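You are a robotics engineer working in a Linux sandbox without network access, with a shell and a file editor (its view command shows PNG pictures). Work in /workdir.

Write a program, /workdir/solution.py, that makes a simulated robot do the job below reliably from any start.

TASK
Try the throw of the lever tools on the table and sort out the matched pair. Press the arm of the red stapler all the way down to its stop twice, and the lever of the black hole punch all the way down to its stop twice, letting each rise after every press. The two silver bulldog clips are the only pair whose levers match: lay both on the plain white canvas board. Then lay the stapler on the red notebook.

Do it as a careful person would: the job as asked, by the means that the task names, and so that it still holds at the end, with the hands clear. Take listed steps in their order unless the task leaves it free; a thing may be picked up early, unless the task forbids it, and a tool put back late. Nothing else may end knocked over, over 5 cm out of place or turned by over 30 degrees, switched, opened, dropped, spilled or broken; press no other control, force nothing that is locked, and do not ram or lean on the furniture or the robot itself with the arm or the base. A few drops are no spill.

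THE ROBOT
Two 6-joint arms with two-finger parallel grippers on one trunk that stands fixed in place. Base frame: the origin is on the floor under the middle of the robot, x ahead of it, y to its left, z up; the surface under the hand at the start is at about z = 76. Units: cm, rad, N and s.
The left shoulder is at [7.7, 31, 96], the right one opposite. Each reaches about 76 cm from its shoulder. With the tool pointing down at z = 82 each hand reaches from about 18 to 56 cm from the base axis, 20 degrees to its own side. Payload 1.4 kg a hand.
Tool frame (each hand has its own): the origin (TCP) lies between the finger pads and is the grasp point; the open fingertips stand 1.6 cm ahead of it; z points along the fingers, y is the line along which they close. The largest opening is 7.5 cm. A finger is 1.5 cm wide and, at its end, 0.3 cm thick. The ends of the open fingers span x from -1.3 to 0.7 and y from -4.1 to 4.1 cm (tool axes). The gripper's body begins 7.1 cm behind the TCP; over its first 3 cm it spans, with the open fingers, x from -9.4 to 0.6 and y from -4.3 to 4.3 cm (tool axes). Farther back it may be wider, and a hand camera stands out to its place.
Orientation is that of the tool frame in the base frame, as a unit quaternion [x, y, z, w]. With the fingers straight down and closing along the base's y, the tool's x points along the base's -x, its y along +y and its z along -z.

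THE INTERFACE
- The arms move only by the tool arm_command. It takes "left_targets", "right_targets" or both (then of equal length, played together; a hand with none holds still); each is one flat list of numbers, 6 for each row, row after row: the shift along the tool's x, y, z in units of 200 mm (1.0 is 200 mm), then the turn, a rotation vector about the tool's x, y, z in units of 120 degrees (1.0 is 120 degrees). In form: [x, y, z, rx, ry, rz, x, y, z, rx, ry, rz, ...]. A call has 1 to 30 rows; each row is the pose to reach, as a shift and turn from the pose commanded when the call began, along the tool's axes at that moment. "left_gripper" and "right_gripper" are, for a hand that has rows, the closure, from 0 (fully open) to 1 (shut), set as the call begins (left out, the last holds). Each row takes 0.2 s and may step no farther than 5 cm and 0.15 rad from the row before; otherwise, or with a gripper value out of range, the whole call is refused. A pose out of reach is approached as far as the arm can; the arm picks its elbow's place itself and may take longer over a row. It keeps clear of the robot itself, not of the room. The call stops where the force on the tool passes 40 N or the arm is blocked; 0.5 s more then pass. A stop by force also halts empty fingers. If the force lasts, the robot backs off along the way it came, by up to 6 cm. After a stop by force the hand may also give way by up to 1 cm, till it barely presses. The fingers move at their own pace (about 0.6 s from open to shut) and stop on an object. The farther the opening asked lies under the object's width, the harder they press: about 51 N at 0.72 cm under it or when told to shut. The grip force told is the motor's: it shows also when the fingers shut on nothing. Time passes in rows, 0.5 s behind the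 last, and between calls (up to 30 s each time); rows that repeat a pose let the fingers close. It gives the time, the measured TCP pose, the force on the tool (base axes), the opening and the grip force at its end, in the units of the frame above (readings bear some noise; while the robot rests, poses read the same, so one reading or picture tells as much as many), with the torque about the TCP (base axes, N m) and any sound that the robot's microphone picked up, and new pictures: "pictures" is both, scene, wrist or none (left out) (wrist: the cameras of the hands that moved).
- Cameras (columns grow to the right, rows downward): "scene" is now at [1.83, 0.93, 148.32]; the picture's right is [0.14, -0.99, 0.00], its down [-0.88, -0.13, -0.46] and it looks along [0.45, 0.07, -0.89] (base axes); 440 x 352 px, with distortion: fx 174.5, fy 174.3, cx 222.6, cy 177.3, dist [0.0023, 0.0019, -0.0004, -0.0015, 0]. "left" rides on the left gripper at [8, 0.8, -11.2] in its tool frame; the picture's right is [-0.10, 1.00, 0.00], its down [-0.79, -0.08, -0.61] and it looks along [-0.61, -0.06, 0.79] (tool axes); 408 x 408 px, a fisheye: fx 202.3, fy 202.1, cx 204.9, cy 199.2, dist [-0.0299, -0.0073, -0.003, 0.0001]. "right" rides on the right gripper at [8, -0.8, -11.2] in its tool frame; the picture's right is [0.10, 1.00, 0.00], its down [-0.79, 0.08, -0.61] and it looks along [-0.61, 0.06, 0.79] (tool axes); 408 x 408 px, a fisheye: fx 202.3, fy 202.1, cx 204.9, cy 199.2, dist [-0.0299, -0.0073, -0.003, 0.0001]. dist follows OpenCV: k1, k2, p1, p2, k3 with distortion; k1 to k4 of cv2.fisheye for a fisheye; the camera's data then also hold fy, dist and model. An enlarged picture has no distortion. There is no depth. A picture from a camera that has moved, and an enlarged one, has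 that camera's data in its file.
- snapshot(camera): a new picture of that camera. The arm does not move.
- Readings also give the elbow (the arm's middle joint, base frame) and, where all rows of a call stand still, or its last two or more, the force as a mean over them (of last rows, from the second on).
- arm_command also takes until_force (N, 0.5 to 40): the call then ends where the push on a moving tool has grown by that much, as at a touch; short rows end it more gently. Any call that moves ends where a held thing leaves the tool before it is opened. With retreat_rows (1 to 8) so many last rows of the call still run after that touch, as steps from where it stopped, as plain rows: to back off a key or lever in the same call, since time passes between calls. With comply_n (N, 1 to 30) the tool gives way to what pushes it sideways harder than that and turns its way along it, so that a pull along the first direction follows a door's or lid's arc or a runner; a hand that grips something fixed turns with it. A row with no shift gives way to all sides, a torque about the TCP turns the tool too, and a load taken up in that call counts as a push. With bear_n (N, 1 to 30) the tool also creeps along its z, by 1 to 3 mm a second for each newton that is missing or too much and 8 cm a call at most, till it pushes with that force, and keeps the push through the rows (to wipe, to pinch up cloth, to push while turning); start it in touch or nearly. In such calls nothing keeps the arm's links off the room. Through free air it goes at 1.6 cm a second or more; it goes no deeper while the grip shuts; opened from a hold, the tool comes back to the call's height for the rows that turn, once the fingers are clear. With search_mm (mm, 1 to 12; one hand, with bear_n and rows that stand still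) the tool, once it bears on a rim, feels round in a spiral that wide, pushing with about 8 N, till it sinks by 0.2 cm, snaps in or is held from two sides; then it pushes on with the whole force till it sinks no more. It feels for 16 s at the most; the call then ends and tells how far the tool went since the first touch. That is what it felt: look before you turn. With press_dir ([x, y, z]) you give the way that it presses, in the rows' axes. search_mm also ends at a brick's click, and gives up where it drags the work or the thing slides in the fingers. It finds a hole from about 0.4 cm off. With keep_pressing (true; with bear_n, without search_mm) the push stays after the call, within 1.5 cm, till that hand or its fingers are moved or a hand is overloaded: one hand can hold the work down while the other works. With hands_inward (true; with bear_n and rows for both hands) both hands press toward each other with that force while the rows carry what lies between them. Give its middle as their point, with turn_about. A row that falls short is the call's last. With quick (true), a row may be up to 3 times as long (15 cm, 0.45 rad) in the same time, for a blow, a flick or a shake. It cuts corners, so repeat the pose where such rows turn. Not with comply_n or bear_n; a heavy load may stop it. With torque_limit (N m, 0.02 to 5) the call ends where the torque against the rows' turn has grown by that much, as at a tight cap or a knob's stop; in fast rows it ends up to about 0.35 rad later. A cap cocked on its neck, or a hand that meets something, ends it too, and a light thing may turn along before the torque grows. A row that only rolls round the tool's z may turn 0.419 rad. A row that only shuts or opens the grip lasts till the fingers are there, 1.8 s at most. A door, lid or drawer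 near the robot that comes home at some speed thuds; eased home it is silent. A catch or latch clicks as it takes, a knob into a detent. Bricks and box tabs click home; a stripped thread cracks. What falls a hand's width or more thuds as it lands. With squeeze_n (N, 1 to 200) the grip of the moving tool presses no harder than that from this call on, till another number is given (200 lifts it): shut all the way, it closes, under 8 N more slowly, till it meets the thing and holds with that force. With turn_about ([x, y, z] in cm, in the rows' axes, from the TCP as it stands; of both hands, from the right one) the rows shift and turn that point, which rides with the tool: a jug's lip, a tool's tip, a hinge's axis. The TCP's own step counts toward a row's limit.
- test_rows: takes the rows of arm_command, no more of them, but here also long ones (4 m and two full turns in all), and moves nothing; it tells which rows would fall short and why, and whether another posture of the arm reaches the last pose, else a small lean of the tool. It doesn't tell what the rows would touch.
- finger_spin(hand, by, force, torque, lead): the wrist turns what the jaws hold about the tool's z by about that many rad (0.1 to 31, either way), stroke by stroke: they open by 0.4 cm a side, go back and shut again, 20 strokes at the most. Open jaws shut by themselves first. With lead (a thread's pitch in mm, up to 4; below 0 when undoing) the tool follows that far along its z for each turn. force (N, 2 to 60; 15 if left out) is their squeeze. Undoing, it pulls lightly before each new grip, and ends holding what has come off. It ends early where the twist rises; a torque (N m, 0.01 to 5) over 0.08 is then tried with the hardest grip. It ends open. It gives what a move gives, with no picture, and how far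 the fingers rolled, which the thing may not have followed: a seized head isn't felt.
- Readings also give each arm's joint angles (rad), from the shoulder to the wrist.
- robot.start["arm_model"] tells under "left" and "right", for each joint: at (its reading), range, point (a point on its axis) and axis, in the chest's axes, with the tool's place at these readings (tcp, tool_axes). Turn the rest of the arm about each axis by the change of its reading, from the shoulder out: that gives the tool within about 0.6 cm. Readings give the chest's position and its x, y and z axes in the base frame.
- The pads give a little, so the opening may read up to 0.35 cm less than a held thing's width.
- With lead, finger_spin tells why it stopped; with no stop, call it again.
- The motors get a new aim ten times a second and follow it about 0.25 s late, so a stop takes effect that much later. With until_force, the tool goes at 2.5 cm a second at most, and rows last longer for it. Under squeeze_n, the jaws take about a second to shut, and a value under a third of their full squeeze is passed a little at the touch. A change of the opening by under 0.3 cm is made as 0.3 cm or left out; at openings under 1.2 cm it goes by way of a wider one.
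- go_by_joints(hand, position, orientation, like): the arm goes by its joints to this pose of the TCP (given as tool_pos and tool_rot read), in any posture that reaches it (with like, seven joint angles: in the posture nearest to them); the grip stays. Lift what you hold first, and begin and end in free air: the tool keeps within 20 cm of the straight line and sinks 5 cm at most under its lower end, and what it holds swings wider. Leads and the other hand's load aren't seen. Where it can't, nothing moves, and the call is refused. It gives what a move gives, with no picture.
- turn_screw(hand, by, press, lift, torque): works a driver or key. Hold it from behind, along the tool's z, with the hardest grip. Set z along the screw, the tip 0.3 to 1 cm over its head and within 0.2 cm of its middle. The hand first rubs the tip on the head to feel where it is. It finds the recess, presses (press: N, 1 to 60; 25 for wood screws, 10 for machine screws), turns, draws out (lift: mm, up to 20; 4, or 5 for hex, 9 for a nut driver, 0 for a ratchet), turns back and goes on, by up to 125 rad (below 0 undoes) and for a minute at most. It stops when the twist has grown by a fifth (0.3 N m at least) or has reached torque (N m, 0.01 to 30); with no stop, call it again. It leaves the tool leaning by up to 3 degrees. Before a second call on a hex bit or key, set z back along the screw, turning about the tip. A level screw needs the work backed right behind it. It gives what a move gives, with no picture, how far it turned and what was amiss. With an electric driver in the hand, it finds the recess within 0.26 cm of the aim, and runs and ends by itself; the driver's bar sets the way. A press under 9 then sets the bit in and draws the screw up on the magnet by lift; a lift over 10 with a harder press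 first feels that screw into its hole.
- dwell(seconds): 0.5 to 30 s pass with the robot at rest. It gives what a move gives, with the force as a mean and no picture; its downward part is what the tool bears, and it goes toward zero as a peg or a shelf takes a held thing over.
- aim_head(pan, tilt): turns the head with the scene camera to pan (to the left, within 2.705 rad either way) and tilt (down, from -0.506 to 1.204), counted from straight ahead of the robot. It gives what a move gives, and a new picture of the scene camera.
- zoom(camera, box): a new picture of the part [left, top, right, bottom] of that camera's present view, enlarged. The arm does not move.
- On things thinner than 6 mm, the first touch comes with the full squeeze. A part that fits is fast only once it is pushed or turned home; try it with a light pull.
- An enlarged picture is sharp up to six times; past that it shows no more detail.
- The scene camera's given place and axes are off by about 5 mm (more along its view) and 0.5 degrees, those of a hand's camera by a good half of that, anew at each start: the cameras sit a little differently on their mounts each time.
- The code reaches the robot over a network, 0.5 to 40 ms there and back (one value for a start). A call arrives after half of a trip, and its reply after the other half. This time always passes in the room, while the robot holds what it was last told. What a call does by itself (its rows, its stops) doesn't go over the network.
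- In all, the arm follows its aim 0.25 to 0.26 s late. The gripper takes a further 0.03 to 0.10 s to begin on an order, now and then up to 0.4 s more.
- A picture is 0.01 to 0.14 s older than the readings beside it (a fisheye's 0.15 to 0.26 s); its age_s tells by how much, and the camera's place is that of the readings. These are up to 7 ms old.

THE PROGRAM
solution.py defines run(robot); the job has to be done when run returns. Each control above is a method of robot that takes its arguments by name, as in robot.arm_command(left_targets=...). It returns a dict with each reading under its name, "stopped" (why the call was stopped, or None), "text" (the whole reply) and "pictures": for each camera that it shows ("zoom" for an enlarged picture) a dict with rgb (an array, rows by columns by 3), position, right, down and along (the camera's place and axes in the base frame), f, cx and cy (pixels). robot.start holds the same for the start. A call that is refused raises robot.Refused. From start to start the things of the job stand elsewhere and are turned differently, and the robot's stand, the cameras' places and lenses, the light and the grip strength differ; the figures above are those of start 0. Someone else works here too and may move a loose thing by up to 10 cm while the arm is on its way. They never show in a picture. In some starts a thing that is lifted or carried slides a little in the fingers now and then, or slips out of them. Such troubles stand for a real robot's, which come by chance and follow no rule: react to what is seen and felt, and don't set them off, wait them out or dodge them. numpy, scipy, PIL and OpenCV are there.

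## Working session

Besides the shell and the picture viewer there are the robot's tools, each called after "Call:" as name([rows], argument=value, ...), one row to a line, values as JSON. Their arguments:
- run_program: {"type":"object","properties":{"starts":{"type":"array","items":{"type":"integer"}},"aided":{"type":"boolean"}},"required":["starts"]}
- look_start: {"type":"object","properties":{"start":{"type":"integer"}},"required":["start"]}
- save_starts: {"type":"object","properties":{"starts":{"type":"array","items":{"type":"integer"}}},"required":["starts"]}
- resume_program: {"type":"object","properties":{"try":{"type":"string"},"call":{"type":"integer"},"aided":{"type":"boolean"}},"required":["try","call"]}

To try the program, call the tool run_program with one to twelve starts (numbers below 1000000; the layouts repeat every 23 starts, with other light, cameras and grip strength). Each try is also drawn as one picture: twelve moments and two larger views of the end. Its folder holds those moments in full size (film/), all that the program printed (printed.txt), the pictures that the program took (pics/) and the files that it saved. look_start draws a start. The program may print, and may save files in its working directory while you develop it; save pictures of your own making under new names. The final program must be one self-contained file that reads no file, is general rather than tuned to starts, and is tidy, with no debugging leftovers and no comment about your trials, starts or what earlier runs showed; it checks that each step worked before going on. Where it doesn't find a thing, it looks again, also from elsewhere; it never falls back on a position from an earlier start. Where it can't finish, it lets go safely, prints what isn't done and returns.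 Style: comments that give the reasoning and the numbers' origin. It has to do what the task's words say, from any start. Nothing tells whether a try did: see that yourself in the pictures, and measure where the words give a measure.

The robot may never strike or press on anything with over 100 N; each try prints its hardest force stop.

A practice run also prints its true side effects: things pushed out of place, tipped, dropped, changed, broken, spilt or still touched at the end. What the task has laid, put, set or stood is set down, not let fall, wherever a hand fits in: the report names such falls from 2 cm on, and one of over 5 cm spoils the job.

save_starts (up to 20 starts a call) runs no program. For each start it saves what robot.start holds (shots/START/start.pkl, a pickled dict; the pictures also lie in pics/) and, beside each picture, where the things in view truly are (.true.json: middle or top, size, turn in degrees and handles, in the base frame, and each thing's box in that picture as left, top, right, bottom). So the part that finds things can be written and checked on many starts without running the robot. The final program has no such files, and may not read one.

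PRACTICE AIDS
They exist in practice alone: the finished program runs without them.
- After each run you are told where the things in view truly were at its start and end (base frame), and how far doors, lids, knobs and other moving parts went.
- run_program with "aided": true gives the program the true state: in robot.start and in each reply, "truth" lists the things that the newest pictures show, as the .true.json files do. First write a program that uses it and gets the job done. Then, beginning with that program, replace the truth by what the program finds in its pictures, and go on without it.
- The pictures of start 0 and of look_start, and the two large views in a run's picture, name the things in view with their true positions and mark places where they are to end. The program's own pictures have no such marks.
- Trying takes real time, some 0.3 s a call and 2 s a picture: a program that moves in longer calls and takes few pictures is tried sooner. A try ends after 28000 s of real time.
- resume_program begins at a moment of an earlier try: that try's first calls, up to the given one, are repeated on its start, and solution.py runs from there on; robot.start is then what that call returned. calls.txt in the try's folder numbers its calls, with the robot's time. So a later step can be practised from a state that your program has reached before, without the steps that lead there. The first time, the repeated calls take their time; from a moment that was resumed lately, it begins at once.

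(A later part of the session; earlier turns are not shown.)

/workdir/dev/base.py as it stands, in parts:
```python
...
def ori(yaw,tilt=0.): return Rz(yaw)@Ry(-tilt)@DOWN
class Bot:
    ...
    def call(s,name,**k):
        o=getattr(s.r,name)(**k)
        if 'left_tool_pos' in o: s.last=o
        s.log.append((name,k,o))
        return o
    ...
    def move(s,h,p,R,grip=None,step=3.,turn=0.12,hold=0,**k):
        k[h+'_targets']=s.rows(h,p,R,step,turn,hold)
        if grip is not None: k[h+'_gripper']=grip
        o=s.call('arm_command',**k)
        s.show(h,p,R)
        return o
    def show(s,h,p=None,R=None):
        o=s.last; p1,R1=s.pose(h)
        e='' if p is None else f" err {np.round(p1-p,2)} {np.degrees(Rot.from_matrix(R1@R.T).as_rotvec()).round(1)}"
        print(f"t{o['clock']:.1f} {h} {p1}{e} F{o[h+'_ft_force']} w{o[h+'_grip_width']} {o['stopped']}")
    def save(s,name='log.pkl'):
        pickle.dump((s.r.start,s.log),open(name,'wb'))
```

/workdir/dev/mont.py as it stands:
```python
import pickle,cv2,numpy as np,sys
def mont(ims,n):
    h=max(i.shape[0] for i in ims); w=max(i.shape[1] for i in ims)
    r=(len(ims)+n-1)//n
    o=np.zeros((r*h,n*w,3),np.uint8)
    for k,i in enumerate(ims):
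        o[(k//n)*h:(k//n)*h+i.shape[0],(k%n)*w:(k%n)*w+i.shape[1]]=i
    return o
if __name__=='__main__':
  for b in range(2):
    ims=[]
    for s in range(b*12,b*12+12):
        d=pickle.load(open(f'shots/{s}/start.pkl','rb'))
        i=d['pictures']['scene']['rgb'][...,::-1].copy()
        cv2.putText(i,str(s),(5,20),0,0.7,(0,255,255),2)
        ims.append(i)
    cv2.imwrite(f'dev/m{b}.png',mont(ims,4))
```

Call:
run_program(starts=[0], aided=true)

```text
start 0: the program ran to its end; ended at 20 s after 19 calls; force stops 0; side effects: none; picture: runs/004_start0/film.png
truly, at the start (base frame, cm): stapler arm middle [46.7, 19.5, 80.1], turned to -0.0 degrees (shut 0.0, open 9.0); hole punch lever middle [46.9, -23.0, 81.8], turned to -0.0 degrees (shut 0.0, open 16.0); bulldog clip middle [30.1, -1.4, 76.8], turned -70.0 degrees; white canvas board middle [39.5, 2.0, 76.1], turned -175.0 degrees; bulldog clip middle [29.8, -21.5, 76.8], turned 104.0 degrees; stapler middle [46.8, 19.4, 77.6], turned 123.0 degrees; spare journal middle [64.1, -6.4, 76.7], turned 85.0 degrees; clip lever middle [29.5, -20.3, 77.3], turned to -31.0 degrees (shut -31.0, open 30.0); clip lever middle [30.5, -2.5, 77.3], turned to -31.0 degrees (shut -31.0, open 30.0); hole punch middle [48.0, -23.0, 78.0], turned -90.0 degrees
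truly, at the end (base frame, cm): stapler arm middle [46.7, 19.5, 80.1], turned to -0.0 degrees (shut 0.0, open 9.0); hole punch lever middle [46.9, -23.0, 81.8], turned to -0.0 degrees (shut 0.0, open 16.0); bulldog clip middle [30.1, -1.4, 76.8], turned -70.0 degrees; white canvas board middle [39.5, 2.0, 76.1], turned -175.0 degrees; bulldog clip middle [29.8, -21.5, 76.8], turned 104.0 degrees; stapler middle [46.8, 19.4, 77.6], turned 123.0 degrees; spare journal middle [64.1, -6.4, 76.7], turned 85.0 degrees; clip lever middle [30.5, -2.5, 77.3], turned to -31.0 degrees (shut -31.0, open 30.0); clip lever middle [29.5, -20.3, 77.3], turned to -31.0 degrees (shut -31.0, open 30.0); hole punch middle [48.0, -23.0, 78.0], turned -90.0 degrees; ribbon offcut middle [62.3, 22.1, 76.2], its own corners [[60.5, 23.8, 76.2], [62.8, 19.9, 76.2], [64.1, 20.4, 76.2], [61.8, 24.3, 76.2]], 100% lying open
truly, parts that move: stapler arm turns from 0 (shut) to 9 (open) degrees: -0 at the start, -0 to -0 on the way, -0 at the end; hole punch lever turns from 0 (shut) to 16 (open) degrees: -0 at the start, -0 to -0 on the way, -0 at the end; clip lever turns from -31 (shut) to 30 (open) degrees: -31 at the start, -31 to -31 on the way, -31 at the end; clip lever turns from -31 (shut) to 30 (open) degrees: -31 at the start, -31 to -31 on the way, -31 at the end; clip lever turns from -31 (shut) to 30 (open) degrees: -31 at the start, -31 to -31 on the way, -31 at the end; wide flat brush bristles turns from -45 (shut) to 45 (open) degrees: 0.1 at the start, 0.1 to 0.1 on the way, 0.1 at the end
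 77.6]}, {'name': 'stapler', 'centre': [46.8, 19.4, 77.6], 'size': [15.0, 3.8, 3.2], 'yaw': 123.0, 'tilt': 0, 'foot_top_z': [76.0, 79.2]}, {'name': 'spare journal', 'centre': [64.1, -6.4, 76.7], 'size': [15.5, 21.0, 1.3], 'yaw': 85.0, 'tilt': 0, 'foot_top_z': [76.1, 77.4]}, {'name': 'ribbon offcut', 'centre': [62.3, 22.1, 76.2], 'corners': [[64.1, 20.4, 76.2], [61.8, 24.3, 76.2], [60.5, 23.8, 76.2], [62.8, 19.9, 76.2]], 'top_z': 76.3, 'own_corners': [[60.5, 23.8, 76.2], [62.8, 19.9, 76.2], [64.1, 20.4, 76.2], [61.8, 24.3, 76.2]], 'lies_open': 1.0}, {'name': 'large peach paint tube', 'centre': [73.6, 19.0, 77.4], 'size': [5.8, 3.5, 16.7], 'yaw': -90.0, 'tilt': 85, 'foot_top_z': [74.9, 79.9]}, {'name': 'clip lever', 'centre': [30.5, -2.5, 77.3], 'moves': 'turns', 'axis': [-0.94, -0.34, 0.0], 'pivot': [30.3, -1.8, 76.9], 'now': -31.0, 'shut_open': [-31.0, 30.0]}, {'name': 'large pink paint tube', 'centre': [73.2, 13.7, 77.4], 'size': [5.8, 3.5, 16.6], 'yaw': -82.0, 'tilt': 85, 'foot_top_z': [74.9, 79.9]}, {'name': 'tube cap', 'centre': [79.3, 10.8, 77.9], 'size': [3.1, 3.1, 1.9], 'yaw': 100.0, 'tilt': 83, 'foot_top_z': [76.2, 79.5]}, {'name': 'white mixing dish', 'centre': [73.5, 42.0, 77.7], 'size': [7.6, 7.4, 3.3], 'yaw': -90.0, 'tilt': 0, 'foot_top_z': [76.0, 79.3]}, {'name': 'nozzle cap', 'centre': [82.4, 15.0, 78.3], 'size': [2.4, 2.4, 3.8], 'yaw': -82.0, 'tilt': 85, 'foot_top_z': [76.9, 79.6]}, {'name': 'nozzle cap', 'centre': [83.0, 19.0, 78.3], 'size': [2.4, 2.4, 3.8], 'yaw': -90.0, 'tilt': 85, 'foot_top_z': [76.9, 79.6]}, {'name': 'clip lever', 'centre': [29.5, -20.3, 77.3], 'moves': 'turns', 'axis': [0.97, 0.24, 0.0], 'pivot': [29.7, -21.1, 76.9], 'now': -31.0, 'shut_open': [-31.0, 30.0]}]
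{'position': array([ 43.04,  26.83, 101.69]), 'right': array([0.8807, 0.4735, 0.0046]), 'down': array([ 0.369 , -0.6923,  0.6201]), 'along': array([ 0.2969, -0.5445, -0.7845]), 'f': 330.5, 'cx': 206.0, 'cy': 191.8, 'age_s': 0.177, 'rgb': (408, 408, 3)}
t12.0 left [ 25.42  48.08 101.7 ] err [ 0.42  0.08 -0.3 ] [-0.   0.5 -0.4] F[-2.1, -3.2, -2.2] w7.51 None
t14.7 right [ 43.58 -23.17  92.26] err [-0.42 -0.17  0.26] [ 0.6 -0.2  0.2] F[-9.9, -1.9, -2.5] w7.51 None
t16.4 right [ 30.05 -21.32  85.88] err [ 0.25  0.18 -0.12] [ 0.   0.8 -0.5] F[5.9, 0.8, -1.8] w7.51 None
t18.4 right [29.76 -1.39 85.87] err [-0.24  0.01 -0.13] [ 0.3 -0.4  0.2] F[-3.6, -4.7, 0.0] w7.51 None
t19.9 right [30.01 -1.3  86.  ] err [0.01 0.1  0.  ] [-0.2 -0.3  0.2] F[-2.1, -1.9, -0.2] w0.0 None
```

```bash
cd /workdir; ls -R runs/004_start0 | head -70; cut -c1-400 runs/004_start0/printed.txt | head -60; cat runs/004_start0/calls.txt | cut -c1-200
```

```text
runs/004_start0:
calls.txt
film
film.png
log.pkl
pics
printed.txt
solution.py

runs/004_start0/film:
00_0s.png
01_0s.png
02_6s.png
03_6s.png
04_6s.png
05_12s.png
06_12s.png
07_18s.png
08_18s.png
09_18s.png
10_20s.png
11_20s.png

runs/004_start0/pics:
000_left.json
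000_left.png
000_right.json
000_right.png
000_scene.json
000_scene.png
003_scene.json
003_scene.png
004_zoom.json
004_zoom.png
005_zoom.json
005_zoom.png
006_zoom.json
006_zoom.png
007_zoom.json
007_zoom.png
008_zoom.json
008_zoom.png
009_zoom.json
009_zoom.png
010_left.json
010_left.png
011_zoom.json
011_zoom.png
014_right.json
014_right.png
015_zoom.json
015_zoom.png
016_right.json
016_right.png
017_zoom.json
017_zoom.png
018_right.json
018_right.png
020_zoom.json
020_zoom.png
021_right.json
021_right.png
t3.0 right [ 25.1  -48.   102.02] err [0.1  0.   0.02] [-0.3 -0.1 -0.2] F[-4.5, 5.8, -4.9] w7.51 None
clock: 3.0
left_tool_pos: [27.05, 45.55, 99.14]
left_tool_rot: [-0.001, 1.0, 0.006, -0.001]
left_ft_force: [0.5, -1.0, -0.4]
left_ft_torque: [-0.04, -0.02, 0.0]
left_grip_width: 7.51
left_finger_force: 0.1
left_joint angles: [-0.543, 0.096, 0.0, 1.681, 1.361, 1.581, -0.541]
left_elbow: [9.89, 32.29, 122.31]
right_tool_pos: [25.1, -48.0, 102.02]
right_tool_rot: [0.249, 0.969, -0.002, 0.001]
right_ft_force: [-4.5, 5.8, -4.9]
right_ft_torque: [-0.07, 0.01, -0.05]
right_grip_width: 7.51
right_finger_force: 0.1
right_joint angles: [-0.717, 0.133, 0.0, 1.524, 1.482, 1.573, -0.216]
right_elbow: [10.1, -33.6, 122.2]
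right joints allow a turn about the tool's z of: [2.443, -1.92]
chest position: [0.01, 0.0, 95.99]
chest axes: [[1.0, 0.0, 0.0], [0.0, 1.0, 0.0], [0.0, 0.0, 1.0]]
head pan, tilt: [0.143, 1.096]
t4.5 left [ 24.9  47.9 101.9] err [-0.1 -0.1 -0.1] [ 0.1  0.1 -0.5] F[-3.2, -3.5, -4.2] w7.51 None
clock: 5.6
left_tool_pos: [24.91, 47.92, 101.9]
left_tool_rot: [-0.243, 0.97, 0.002, 0.0]
left_ft_force: [-2.4, -3.1, -2.5]
left_ft_torque: [0.0, 0.02, -0.06]
left_grip_width: 7.51
left_finger_force: 0.0
left_joint angles: [-0.719, 0.127, 0.0, 1.534, 1.478, 1.574, -0.229]
left_elbow: [10.0, 33.51, 122.2]
right_tool_pos: [25.13, -48.01, 102.04]
right_tool_rot: [0.248, 0.969, -0.002, 0.001]
right_ft_force: [-2.1, 1.6, -3.3]
right_ft_torque: [-0.05, -0.05, -0.03]
right_grip_width: 7.51
right_finger_force: 0.0
right_joint angles: [-0.717, 0.134, 0.0, 1.522, 1.482, 1.574, -0.216]
right_elbow: [10.2, -33.6, 122.2]
chest position: [0.01, 0.0, 95.99]
chest axes: [[1.0, 0.0, 0.0], [0.0, 1.0, 0.0], [0.0, 0.0, 1.0]]
head pan, tilt: [0.0, 0.998]
dict_keys(['stopped', 'text', 'clock', 'left_tool_pos', 'left_tool_rot', 'left_ft_force', 'left_ft_torque', 'left_grip_width', 'left_finger_force', 'left_joint angles', 'left_elbow', 'right_tool_pos', 'right_tool_rot', 'right_ft_force', 'right_ft_torque', 'right_grip_width', 'right_finger_force', 'right_joint angles', 'right_elbow', 'chest position', 'chest axes', 'head pan, tilt', 'truth', 'pictu
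2.19 times; it has an f, cx and cy of its own
{'position': array([  2.57,  -0.  , 148.99]), 'right': array([-1.e-04, -1.e+00,  0.e+00]), 'down': array([-8.408e-01,  1.000e-04, -5.414e-01]), 'along': array([ 5.414e-01, -1.000e-04, -8.408e-01]), 'f': 382.2, 'cx': 220.6, 'cy': 158.3, 'age_s': 0.027, 'rgb': (351, 440, 3)}
{'position': array([  2.57,  -0.  , 148.99]), 'right': array([-1.e-04, -1.e+00,  0.e+00]), 'down': array([-8.408e-01,  1.000e-04, -5.414e-01]), 'along': array([ 5.414e-01, -1.000e-04, -8.408e-01]), 'f': 1035.6, 'cx': 202.4, 'cy': -46.0, 'age_s': 0.024, 'rgb': (351, 440, 3)}
{'position': array([  2.57,  -0.  , 148.99]), 'right': array([-1.e-04, -1.e+00,  0.e+00]), 'down': array([-8.408e-01,  1.000e-04, -5.414e-01]), 'along': array([ 5.414e-01, -1.000e-04, -8.408e-01]), 'f': 1035.6, 'cx': -76.5, 'cy': -46.0, 'age_s': 0.024, 'rgb': (351, 440, 3)}
{'position': array([  2.57,  -0.  , 148.99]), 'right': array([-1.e-04, -1.e+00,  0.e+00]), 'down': array([-8.408e-01,  1.000e-04, -5.414e-01]), 'along': array([ 5.414e-01, -1.000e-04, -8.408e-01]), 'f': 1037.0, 'cx': 457.8, 'cy': 156.1, 'age_s': 0.044, 'rgb': (351, 440, 3)}
{'position': array([  2.57,  -0.  , 148.99]), 'right': array([-1.e-04, -1.e+00,  0.e+00]), 'down': array([-8.407e-01,  1.000e-04, -5.414e-01]), 'along': array([ 5.414e-01, -1.000e-04, -8.407e-01]), 'f': 1035.6, 'cx': 149.1, 'cy': 316.7, 'age_s': 0.054, 'rgb': (351, 440, 3)}
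{'position': array([  2.57,  -0.  , 148.99]), 'right': array([-2.e-04, -1.e+00,  0.e+00]), 'down': array([-8.407e-01,  1.000e-04, -5.414e-01]), 'along': array([ 5.414e-01, -1.000e-04, -8.407e-01]), 'f': 1035.6, 'cx': -64.6, 'cy': 174.1, 'age_s': 0.031, 'rgb': (351, 440, 3)}
t8.9 left [46.97 19.71 90.61] err [0.17 0.31 0.61] [-0.4 -0.4  0.8] F[-10.8, 4.6, -2.1] w7.51 None
[{'name': 'stapler arm', 'centre': [46.7, 19.5, 80.1], 'handles': [[49.0, 16.0, 81.6]], 'moves': 'turns', 'axis': [0.84, 0.54, 0.0], 'pivot': [43.6, 24.4, 78.4], 'now': -0.0, 'shut_open': [0.0, 9.0]}, {'name': 'hole punch lever', 'centre': [46.9, -23.0, 81.8], 'handles': [[44.2, -23.0, 83.2]], 'moves': 'turns', 'axis': [0.0, -1.0, 0.0], 'pivot': [50.8, -23.0, 79.5], 'now': -0.0, 'shut_open': [0.0,
{'position': array([ 43.04,  26.83, 101.69]), 'right': array([0.8807, 0.4735, 0.0046]), 'down': array([ 0.369 , -0.6923,  0.6201]), 'along': array([ 0.2969, -0.5445, -0.7845]), 'f': 330.5, 'cx': 206.0, 'cy': 191.8, 'age_s': 0.177, 'rgb': (408, 408, 3)}
t12.0 left [ 25.42  48.08 101.7 ] err [ 0.42  0.08 -0.3 ] [-0.   0.5 -0.4] F[-2.1, -3.2, -2.2] w7.51 None
t14.7 right [ 43.58 -23.17  92.26] err [-0.42 -0.17  0.26] [ 0.6 -0.2  0.2] F[-9.9, -1.9, -2.5] w7.51 None
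t16.4 right [ 30.05 -21.32  85.88] err [ 0.25  0.18 -0.12] [ 0.   0.8 -0.5] F[5.9, 0.8, -1.8] w7.51 None
t18.4 right [29.76 -1.39 85.87] err [-0.24  0.01 -0.13] [ 0.3 -0.4  0.2] F[-3.6, -4.7, 0.0] w7.51 None
t19.9 right [30.01 -1.3  86.  ] err [0.01 0.1  0.  ] [-0.2 -0.3  0.2] F[-2.1, -1.9, -0.2] w0.0 None
1 3.0 s arm_command
2 4.5 s arm_command
3 5.6 s aim_head
4 5.7 s zoom
5 5.7 s zoom
6 5.7 s zoom
7 5.7 s zoom
8 5.7 s zoom
9 5.7 s zoom
10 8.9 s arm_command
11 8.9 s zoom
12 12.0 s arm_command
13 14.7 s arm_command
14 14.7 s zoom
15 16.4 s arm_command
16 16.4 s zoom
17 18.4 s arm_command
18 18.4 s zoom
19 19.9 s arm_command
```

```bash
cd /workdir; cat > dev/m.py <<'E'
import sys,cv2,glob
sys.path.insert(0,'/workdir/dev')
from mont import mont
# usage: m.py out ncols scale files...
out,n,sc=sys.argv[1],int(sys.argv[2]),float(sys.argv[3])
ims=[]
for f in sys.argv[4:]:
    i=cv2.imread(f); i=cv2.resize(i,None,fx=sc,fy=sc,interpolation=cv2.INTER_CUBIC if sc>1 else cv2.INTER_AREA)
    cv2.putText(i,f.split('/')[-1][:-4],(3,14),0,0.5,(0,255,255),1); ims.append(i)
cv2.imwrite(out,mont(ims,n))
E
cd runs/004_start0/pics; python3 ../../../dev/m.py /workdir/dev/a.png 3 1.3 004_zoom.png 005_zoom.png 006_zoom.png 007_zoom.png 008_zoom.png 009_zoom.png;  python3 ../../../dev/m.py /workdir/dev/b.png 4 1.1 010_left.png 011_zoom.png 014_right.png 015_zoom.png 016_right.png 017_zoom.png 020_zoom.png 021_right.png
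```

```text
(no output)
```

View /workdir/dev/a.png

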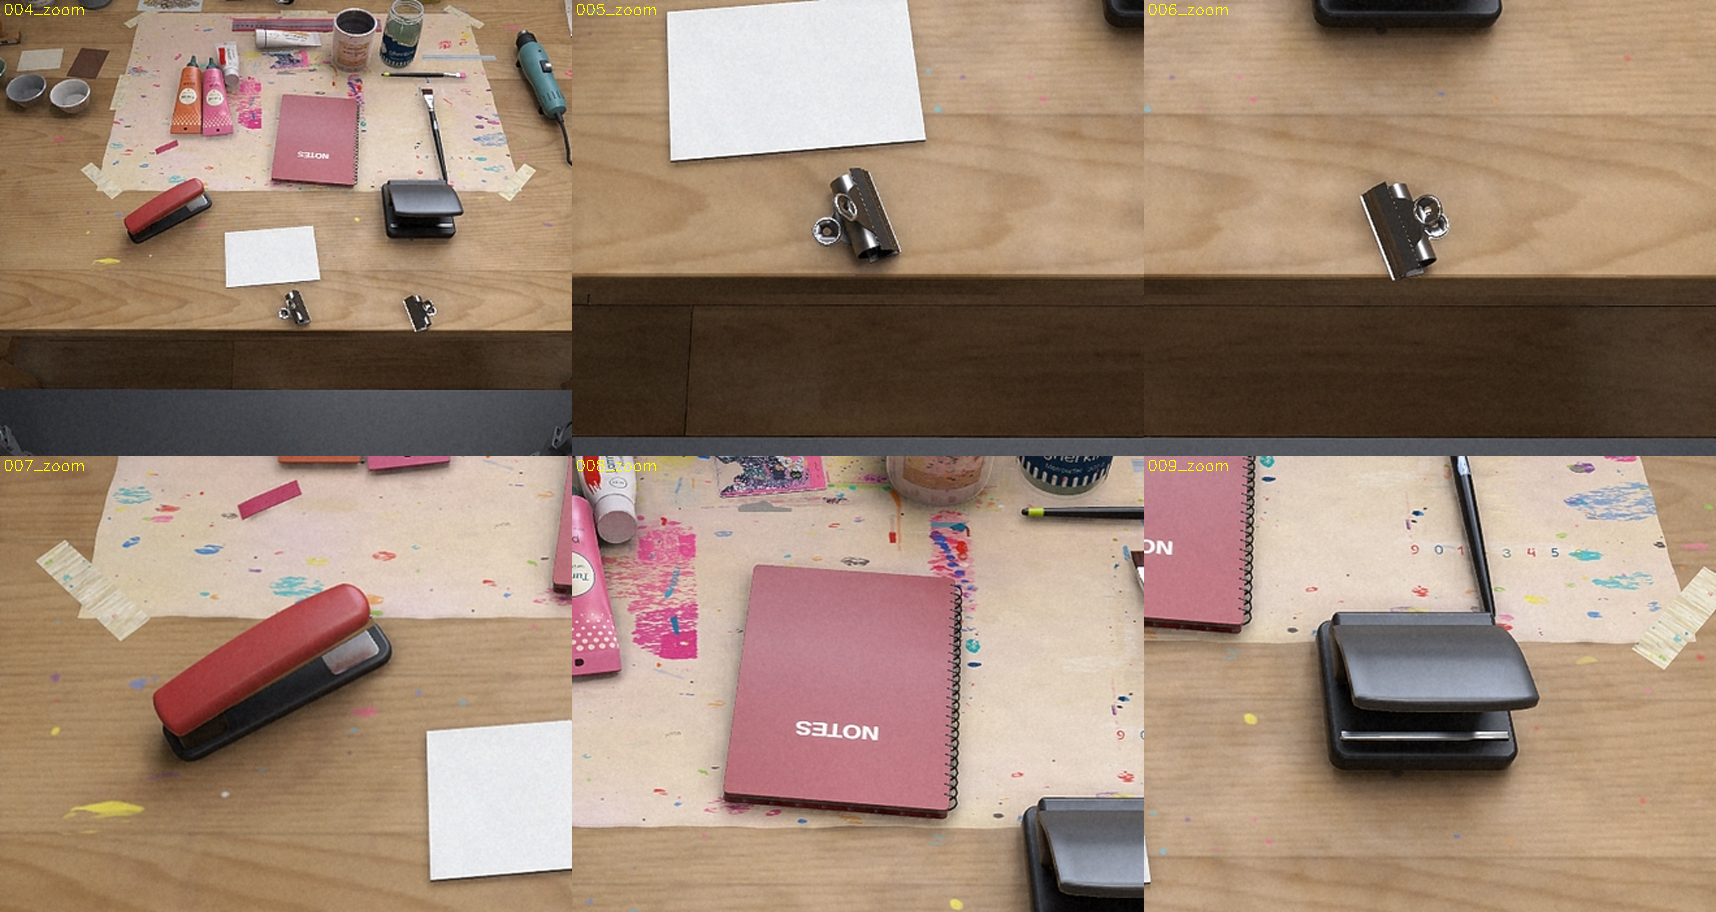

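View /workdir/dev/b.png

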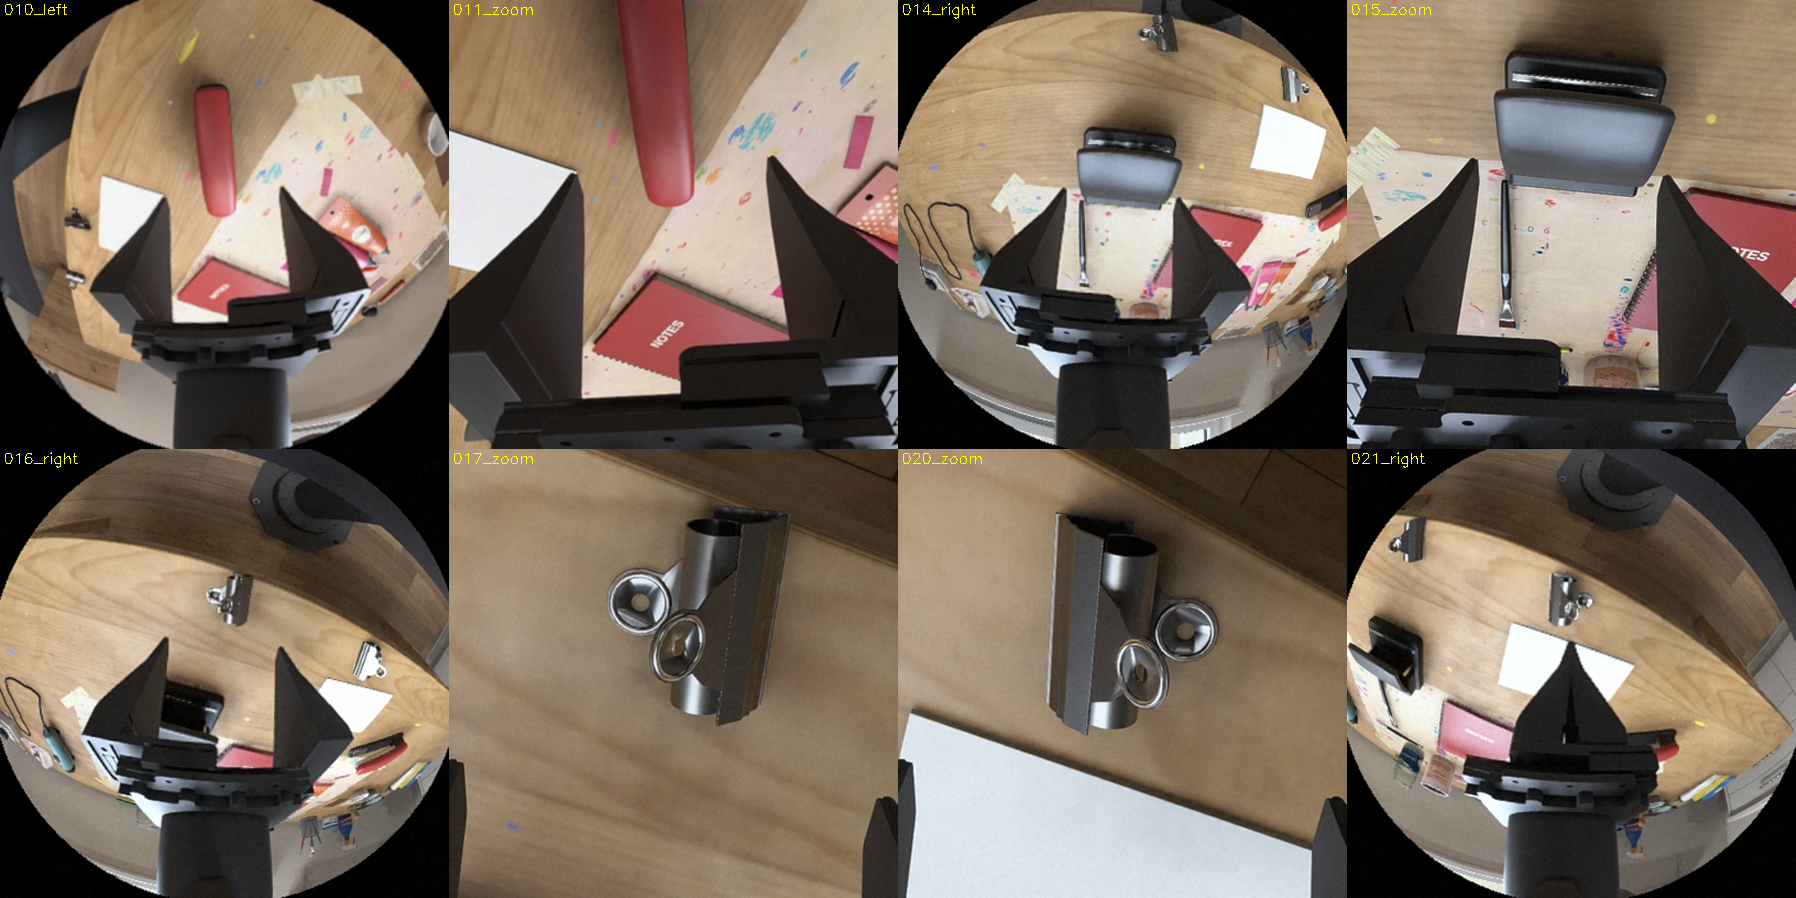

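```bash
cd /workdir; cat >> dev/base.py <<'E'
def things(o,name): return [t for t in o['truth'] if t['name']==name]
def settle(b,h,p,R,n=2,**k):
    for i in range(n): o=b.move(h,p,R,**k)
    return o
E
cat dev/base.py > solution.py; cat >> solution.py <<'E'
def press_steps(b,h,name,p,R,n,dz):
    b.move(h,p+[0,0,8],R,grip=1)
    b.move(h,p+[0,0,2.6],R); b.move(h,p+[0,0,2.6],R,pictures='wrist')
    for i in range(n):
        d=R.T@np.array([0,0,-dz])/20
        k={h+'_targets':[*d,0,0,0]*3}
        if i%3==2: k['pictures']='wrist'
        o=b.call('arm_command',**k); b.show(h)
        print('      cmd',-(i+1)*dz,[t['now'] for t in things(o,name)],o[h+'_ft_torque'],[l for l in o['text'].split('\n') if 'sound' in l or 'mean' in l or 'heard' in l])
        if o['stopped']: print(o['text']); break
    b.call('snapshot',camera='scene')
    b.move(h,p+[0,0,8],R)
def run(robot):
    b=Bot(robot)
    t=things(robot.start,'stapler arm')[0]; u=things(robot.start,'hole punch lever')[0]
    b.move('right',[25,-48,102],ori(-0.5))
    press_steps(b,'left','stapler arm',np.array(t['handles'][0]),ori(np.radians(-57)),18,0.4)
    b.move('left',[25,48,102],ori(0.5))
    press_steps(b,'right','hole punch lever',np.array(u['handles'][0]),ori(0),18,0.4)
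    b.save()
E
```

```text
(no output)
```

Call:
run_program(starts=[0], aided=true)

```text
start 0: the program ran to its end; ended at 58 s after 48 calls; force stops 0; side effects: none; picture: runs/005_start0/film.png
truly, at the start (base frame, cm): stapler arm middle [46.7, 19.5, 80.1], turned to -0.0 degrees (shut 0.0, open 9.0); hole punch lever middle [46.9, -23.0, 81.8], turned to -0.0 degrees (shut 0.0, open 16.0); bulldog clip middle [30.1, -1.4, 76.8], turned -70.0 degrees; white canvas board middle [39.5, 2.0, 76.1], turned -175.0 degrees; bulldog clip middle [29.8, -21.5, 76.8], turned 104.0 degrees; stapler middle [46.8, 19.4, 77.6], turned 123.0 degrees; spare journal middle [64.1, -6.4, 76.7], turned 85.0 degrees; clip lever middle [29.5, -20.3, 77.3], turned to -31.0 degrees (shut -31.0, open 30.0); clip lever middle [30.5, -2.5, 77.3], turned to -31.0 degrees (shut -31.0, open 30.0); hole punch middle [48.0, -23.0, 78.0], turned -90.0 degrees
truly, at the end (base frame, cm): stapler arm middle [46.7, 19.5, 80.1], turned to -0.0 degrees (shut 0.0, open 9.0); hole punch lever middle [46.9, -23.0, 81.8], turned to -0.0 degrees (shut 0.0, open 16.0); bulldog clip middle [30.1, -1.4, 76.8], turned -70.0 degrees; white canvas board middle [39.5, 2.0, 76.1], turned -175.0 degrees; bulldog clip middle [29.8, -21.5, 76.8], turned 104.0 degrees; stapler middle [46.8, 19.4, 77.6], turned 123.0 degrees; spare journal middle [64.1, -6.4, 76.7], turned 85.0 degrees; hole punch middle [48.0, -23.0, 78.0], turned -90.0 degrees; clip lever middle [29.5, -20.3, 77.3], turned to -31.0 degrees (shut -31.0, open 30.0); wide flat brush middle [64.7, -29.1, 76.7], turned 0.0 degrees; clip lever middle [30.5, -2.5, 77.3], turned to -31.0 degrees (shut -31.0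, open 30.0); lime-banded brush middle [81.5, -28.5, 76.6], turned -90.0 degrees; water jar middle [86.7, -24.0, 82.5], turned -112.0 degrees; rinsing mug middle [88.3, -14.5, 81.0], turned -100.0 degrees
truly, parts that move: stapler arm turns from 0 (shut) to 9 (open) degrees: -0 at the start, -0 to 9 on the way, -0 at the end; hole punch lever turns from 0 (shut) to 16 (open) degrees: -0 at the start, -0 to 16 on the way, -0 at the end; clip lever turns from -31 (shut) to 30 (open) degrees: -31 at the start, -31 to -31 on the way, -31 at the end; clip lever turns from -31 (shut) to 30 (open) degrees: -31 at the start, -31 to -31 on the way, -31 at the end; clip lever turns from -31 (shut) to 30 (open) degrees: -31 at the start, -31 to -31 on the way, -31 at the end
ght_mean force: [1.23, 0.0, 5.89]']
t44.6 right [ 43.9  -22.96  84.21] F[-1.0, 0.1, 6.7] w0.0 None
      cmd -2.8000000000000003 [5.3] [0.03, 0.1, -0.01] ['left_mean force: [-0.8, -0.61, -1.42]', 'right_mean force: [-0.27, -0.03, 6.49]']
t45.7 right [ 43.8  -22.96  83.97] F[-0.5, 0.7, 7.1] w0.0 None
      cmd -3.2 [7.0] [0.02, 0.11, -0.01] ['left_mean force: [-0.84, -0.88, -1.21]', 'right_mean force: [-0.02, 0.2, 7.76]']
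t46.8 right [ 43.74 -22.99  83.76] F[-0.7, 0.3, 7.9] w0.0 None
      cmd -3.6 [8.6] [-0.04, 0.12, -0.03] ['left_mean force: [-0.89, -1.11, -1.42]', 'right_mean force: [-0.51, 0.08, 8.79]']
t47.9 right [ 43.68 -22.99  83.53] F[-1.0, 0.1, 8.7] w0.0 None
      cmd -4.0 [10.2] [-0.02, 0.12, 0.01] ['left_mean force: [-1.08, -0.82, -1.18]', 'right_mean force: [-0.64, 0.25, 9.29]']
t49.0 right [ 43.6  -23.03  83.22] F[-1.1, 0.1, 10.3] w0.0 None
      cmd -4.4 [12.2] [-0.05, 0.1, 0.0] ['left_mean force: [-0.82, -0.78, -1.11]', 'right_mean force: [-0.53, 0.33, 10.6]']
t50.1 right [ 43.54 -23.    83.09] F[-1.3, -0.6, 11.3] w0.0 None
      cmd -4.800000000000001 [13.3] [-0.03, 0.12, -0.02] ['left_mean force: [-0.81, -1.05, -1.01]', 'right_mean force: [-0.92, 0.15, 10.99]']
t51.2 right [ 43.53 -23.02  82.96] F[-2.4, 0.4, 11.9] w0.0 None
      cmd -5.2 [14.2] [0.0, 0.05, 0.02] ['left_mean force: [-0.71, -0.82, -1.36]', 'right_mean force: [-1.71, 0.09, 12.01]']
t52.4 right [ 43.52 -23.    82.88] F[-1.1, 0.3, 13.0] w0.0 None
      cmd -5.6000000000000005 [14.8] [-0.05, -0.01, 0.0] ['left_mean force: [-0.48, -0.72, -0.76]', 'right_mean force: [-1.0, 0.22, 13.15]']
t53.5 right [ 43.47 -22.99  82.73] F[-3.4, -0.3, 14.2] w0.0 None
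      cmd -6.0 [16.0] [-0.02, -0.07, -0.01] ['left_mean force: [-0.32, -0.93, -1.12]', 'right_mean force: [-4.05, -0.24, 14.09]', 'heard: thud']
t54.6 right [ 43.47 -22.99  82.71] F[-2.1, -1.1, 16.2] w0.0 None
      cmd -6.4 [16.0] [0.0, -0.06, -0.04] ['left_mean force: [-0.7, -0.82, -0.76]', 'right_mean force: [-2.45, -0.32, 16.2]']
t55.7 right [ 43.47 -22.99  82.69] F[-2.4, -0.8, 17.8] w0.0 None
      cmd -6.800000000000001 [16.0] [-0.05, -0.09, -0.03] ['left_mean force: [-0.63, -0.71, -1.31]', 'right_mean force: [-2.65, -0.02, 17.83]']
t56.8 right [ 43.48 -23.03  82.66] F[-2.7, -0.5, 19.2] w0.0 None
      cmd -7.2 [16.0] [-0.04, -0.13, 0.04] ['left_mean force: [-0.7, -0.75, -0.91]', 'right_mean force: [-2.34, -0.4, 19.75]']
t57.9 right [ 44.15 -23.03  85.73] err [-0.05 -0.03 -5.47] [-0.2  1.   0.2] F[-1.4, -0.1, -3.4] w0.0 None
```

```bash
cd /workdir; cut -c1-200 $(ls -d runs/*|tail -1)/printed.txt | grep -v -E '^(left_|right_|chest|head)'
```

```text
t3.0 right [ 25.15 -47.99 101.94] err [ 0.15  0.01 -0.06] [-0.3 -0.1  0. ] F[-3.4, 4.3, -4.1] w7.51 None
t6.1 left [49.19 16.   90.  ] err [0.19 0.   0.4 ] [-0.2 -0.7  0.5] F[-10.5, 4.8, -2.5] w0.0 None
t7.0 left [48.9  16.1  84.02] err [-0.1   0.1  -0.18] [ 0.2  0.6 -0.1] F[5.7, -2.7, 0.9] w0.0 None
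t7.7 left [48.82 16.04 83.71] err [-0.18  0.04 -0.49] [ 0.1  0.5 -0.2] F[3.7, -1.1, 0.9] w0.0 None
t8.8 left [48.83 15.99 83.43] F[5.1, -2.0, 0.5] w0.0 None
      cmd -0.4 [0.4] [-0.08, 0.05, 0.01] ['left_mean force: [5.52, -1.95, 1.12]', 'right_mean force: [-2.48, 2.42, -2.43]']
t9.9 left [48.85 15.98 83.22] F[0.9, -0.6, 0.3] w0.0 None
      cmd -0.8 [1.5] [-0.04, 0.0, -0.02] ['left_mean force: [3.07, -1.11, 1.19]', 'right_mean force: [-1.71, 1.8, -1.58]']
t11.0 left [48.9  15.97 83.09] F[5.4, -2.1, 1.9] w0.0 None
      cmd -1.2000000000000002 [2.2] [-0.01, 0.06, -0.01] ['left_mean force: [5.08, -1.89, 2.06]', 'right_mean force: [-1.49, 1.39, -1.72]']
t12.1 left [48.94 15.94 82.92] F[4.4, -2.7, 2.7] w0.0 None
      cmd -1.6 [3.3] [0.01, 0.11, 0.0] ['left_mean force: [4.42, -1.88, 3.01]', 'right_mean force: [-1.62, 1.77, -1.44]']
t13.2 left [48.95 15.88 82.79] F[3.2, -0.8, 3.3] w0.0 None
      cmd -2.0 [4.0] [-0.01, 0.08, -0.04] ['left_mean force: [2.87, -0.84, 3.39]', 'right_mean force: [-1.47, 1.83, -1.47]']
t14.3 left [48.98 15.87 82.65] F[2.9, -0.3, 4.3] w0.0 None
      cmd -2.4000000000000004 [4.7] [-0.02, 0.11, -0.03] ['left_mean force: [1.94, -1.24, 4.03]', 'right_mean force: [-1.7, 2.0, -1.85]']
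t15.5 left [49.04 15.81 82.29] F[4.1, -1.1, 3.9] w0.0 None
      cmd -2.8000000000000003 [7.1] [0.03, 0.11, -0.02] ['left_mean force: [3.94, -1.49, 4.08]', 'right_mean force: [-1.44, 1.87, -1.59]']
t16.6 left [49.05 15.82 82.11] F[2.3, -1.7, 4.9] w0.0 None
      cmd -3.2 [8.0] [0.01, 0.1, 0.0] ['left_mean force: [2.51, -0.86, 4.97]', 'right_mean force: [-1.69, 1.76, -1.49]']
t17.7 left [49.07 15.76 81.91] F[2.5, -0.4, 6.0] w0.0 None
      cmd -3.6 [9.0] [-0.02, 0.12, -0.05] ['left_mean force: [2.02, -0.84, 5.27]', 'right_mean force: [-1.63, 2.01, -1.45]', 'heard: thud']
t18.8 left [49.09 15.8  81.89] F[5.3, -2.5, 7.1] w0.0 None
      cmd -4.0 [9.0] [0.04, 0.16, 0.01] ['left_mean force: [4.95, -2.39, 7.71]', 'right_mean force: [-1.52, 1.84, -1.59]']
t19.9 left [49.1  15.8  81.86] F[7.1, -2.4, 8.1] w0.0 None
      cmd -4.4 [9.0] [0.03, 0.11, 0.01] ['left_mean force: [5.55, -2.87, 8.83]', 'right_mean force: [-1.25, 1.52, -1.38]']
t21.0 left [49.1  15.78 81.86] F[5.5, -2.2, 10.0] w0.0 None
      cmd -4.800000000000001 [9.0] [0.04, 0.13, -0.03] ['left_mean force: [3.68, -2.04, 9.56]', 'right_mean force: [-1.39, 1.56, -1.51]']
t22.1 left [49.11 15.81 81.83] F[3.1, -1.9, 10.3] w0.0 None
      cmd -5.2 [9.0] [0.05, 0.19, -0.02] ['left_mean force: [2.56, -1.23, 10.46]', 'right_mean force: [-1.28, 1.39, -1.76]']
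t23.2 left [49.11 15.81 81.81] F[4.5, -1.2, 11.4] w0.0 None
      cmd -5.6000000000000005 [9.0] [0.05, 0.18, -0.04] ['left_mean force: [4.92, -2.31, 12.35]', 'right_mean force: [-1.63, 1.74, -1.51]']
t24.3 left [49.1  15.81 81.78] F[3.1, -1.4, 13.0] w0.0 None
      cmd -6.0 [9.0] [0.05, 0.21, -0.01] ['left_mean force: [2.2, -1.84, 12.75]', 'right_mean force: [-1.54, 1.53, -1.29]']
t25.4 left [49.11 15.81 81.75] F[3.1, -2.5, 14.4] w0.0 None
      cmd -6.4 [9.0] [0.07, 0.19, -0.02] ['left_mean force: [2.95, -2.09, 14.83]', 'right_mean force: [-1.24, 1.4, -1.64]']
t26.6 left [49.1  15.84 81.71] F[3.2, -3.1, 15.7] w0.0 None
      cmd -6.800000000000001 [9.0] [0.1, 0.21, -0.02] ['left_mean force: [3.27, -2.45, 16.22]', 'right_mean force: [-1.2, 1.65, -1.36]']
t27.7 left [49.11 15.83 81.68] F[3.0, -2.1, 17.4] w0.0 None
      cmd -7.2 [9.0] [0.1, 0.23, -0.03] ['left_mean force: [2.7, -2.45, 17.51]', 'right_mean force: [-1.34, 1.71, -1.39]']
t28.8 left [48.81 16.07 84.94] err [-0.19  0.07 -4.66] [-0.1  0.8 -0.2] F[-9.2, 3.7, 0.0] w0.0 None
t32.3 left [ 25.15  48.03 101.83] err [ 0.15  0.03 -0.17] [-0.3  0.7  0.2] F[0.3, -1.7, -2.3] w0.0 None
t35.2 right [ 43.79 -22.85  91.51] err [-0.41  0.15  0.31] [ 0.6 -0.1 -0.1] F[-9.8, -0.9, -2.3] w0.0 None
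t36.1 right [ 44.41 -22.91  86.14] err [0.21 0.09 0.34] [ 0.3 -0.3 -0.1] F[1.3, -0.2, 2.1] w0.0 None
t36.8 right [ 44.17 -23.01  85.77] err [-0.03 -0.01 -0.03] [ 0.2  0.1 -0.2] F[3.1, -0.1, 1.6] w0.0 None
t37.9 right [ 44.24 -22.94  85.42] F[-0.8, 0.1, 1.0] w0.0 None
      cmd -0.4 [-0.0] [0.04, 0.06, 0.02] ['left_mean force: [-0.99, -1.36, -1.46]', 'right_mean force: [0.13, 0.33, 2.27]']
t39.0 right [ 44.21 -22.98  84.92] F[-3.1, -0.8, 1.7] w0.0 None
      cmd -0.8 [0.1] [0.05, -0.06, -0.05] ['left_mean force: [-0.86, -1.08, -1.63]', 'right_mean force: [-3.79, -0.59, 1.32]']
t40.2 right [ 44.17 -22.96  84.87] F[2.0, 0.8, 3.0] w0.0 None
      cmd -1.2000000000000002 [0.7] [0.01, 0.07, 0.04] ['left_mean force: [-0.88, -0.84, -1.61]', 'right_mean force: [3.19, 0.52, 3.82]']
t41.3 right [ 44.12 -22.94  84.76] F[0.9, 0.5, 4.6] w0.0 None
      cmd -1.6 [1.4] [0.02, 0.08, -0.02] ['left_mean force: [-0.94, -0.53, -1.38]', 'right_mean force: [1.1, 0.46, 4.61]']
t42.4 right [ 44.03 -22.95  84.54] F[1.4, 0.4, 4.1] w0.0 None
      cmd -2.0 [2.8] [-0.03, 0.09, -0.01] ['left_mean force: [-1.06, -0.74, -1.25]', 'right_mean force: [0.08, -0.01, 5.64]']
t43.5 right [ 43.94 -22.96  84.31] F[1.8, -0.3, 5.7] w0.0 None
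      cmd -2.4000000000000004 [4.6] [0.02, 0.07, 0.0] ['left_mean force: [-0.97, -1.06, -1.65]', 'right_mean force: [1.23, 0.0, 5.89]']
t44.6 right [ 43.9  -22.96  84.21] F[-1.0, 0.1, 6.7] w0.0 None
      cmd -2.8000000000000003 [5.3] [0.03, 0.1, -0.01] ['left_mean force: [-0.8, -0.61, -1.42]', 'right_mean force: [-0.27, -0.03, 6.49]']
t45.7 right [ 43.8  -22.96  83.97] F[-0.5, 0.7, 7.1] w0.0 None
      cmd -3.2 [7.0] [0.02, 0.11, -0.01] ['left_mean force: [-0.84, -0.88, -1.21]', 'right_mean force: [-0.02, 0.2, 7.76]']
t46.8 right [ 43.74 -22.99  83.76] F[-0.7, 0.3, 7.9] w0.0 None
      cmd -3.6 [8.6] [-0.04, 0.12, -0.03] ['left_mean force: [-0.89, -1.11, -1.42]', 'right_mean force: [-0.51, 0.08, 8.79]']
t47.9 right [ 43.68 -22.99  83.53] F[-1.0, 0.1, 8.7] w0.0 None
      cmd -4.0 [10.2] [-0.02, 0.12, 0.01] ['left_mean force: [-1.08, -0.82, -1.18]', 'right_mean force: [-0.64, 0.25, 9.29]']
t49.0 right [ 43.6  -23.03  83.22] F[-1.1, 0.1, 10.3] w0.0 None
      cmd -4.4 [12.2] [-0.05, 0.1, 0.0] ['left_mean force: [-0.82, -0.78, -1.11]', 'right_mean force: [-0.53, 0.33, 10.6]']
t50.1 right [ 43.54 -23.    83.09] F[-1.3, -0.6, 11.3] w0.0 None
      cmd -4.800000000000001 [13.3] [-0.03, 0.12, -0.02] ['left_mean force: [-0.81, -1.05, -1.01]', 'right_mean force: [-0.92, 0.15, 10.99]']
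t51.2 right [ 43.53 -23.02  82.96] F[-2.4, 0.4, 11.9] w0.0 None
      cmd -5.2 [14.2] [0.0, 0.05, 0.02] ['left_mean force: [-0.71, -0.82, -1.36]', 'right_mean force: [-1.71, 0.09, 12.01]']
t52.4 right [ 43.52 -23.    82.88] F[-1.1, 0.3, 13.0] w0.0 None
      cmd -5.6000000000000005 [14.8] [-0.05, -0.01, 0.0] ['left_mean force: [-0.48, -0.72, -0.76]', 'right_mean force: [-1.0, 0.22, 13.15]']
t53.5 right [ 43.47 -22.99  82.73] F[-3.4, -0.3, 14.2] w0.0 None
      cmd -6.0 [16.0] [-0.02, -0.07, -0.01] ['left_mean force: [-0.32, -0.93, -1.12]', 'right_mean force: [-4.05, -0.24, 14.09]', 'heard: thud']
t54.6 right [ 43.47 -22.99  82.71] F[-2.1, -1.1, 16.2] w0.0 None
      cmd -6.4 [16.0] [0.0, -0.06, -0.04] ['left_mean force: [-0.7, -0.82, -0.76]', 'right_mean force: [-2.45, -0.32, 16.2]']
t55.7 right [ 43.47 -22.99  82.69] F[-2.4, -0.8, 17.8] w0.0 None
      cmd -6.800000000000001 [16.0] [-0.05, -0.09, -0.03] ['left_mean force: [-0.63, -0.71, -1.31]', 'right_mean force: [-2.65, -0.02, 17.83]']
t56.8 right [ 43.48 -23.03  82.66] F[-2.7, -0.5, 19.2] w0.0 None
      cmd -7.2 [16.0] [-0.04, -0.13, 0.04] ['left_mean force: [-0.7, -0.75, -0.91]', 'right_mean force: [-2.34, -0.4, 19.75]']
t57.9 right [ 44.15 -23.03  85.73] err [-0.05 -0.03 -5.47] [-0.2  1.   0.2] F[-1.4, -0.1, -3.4] w0.0 None
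```

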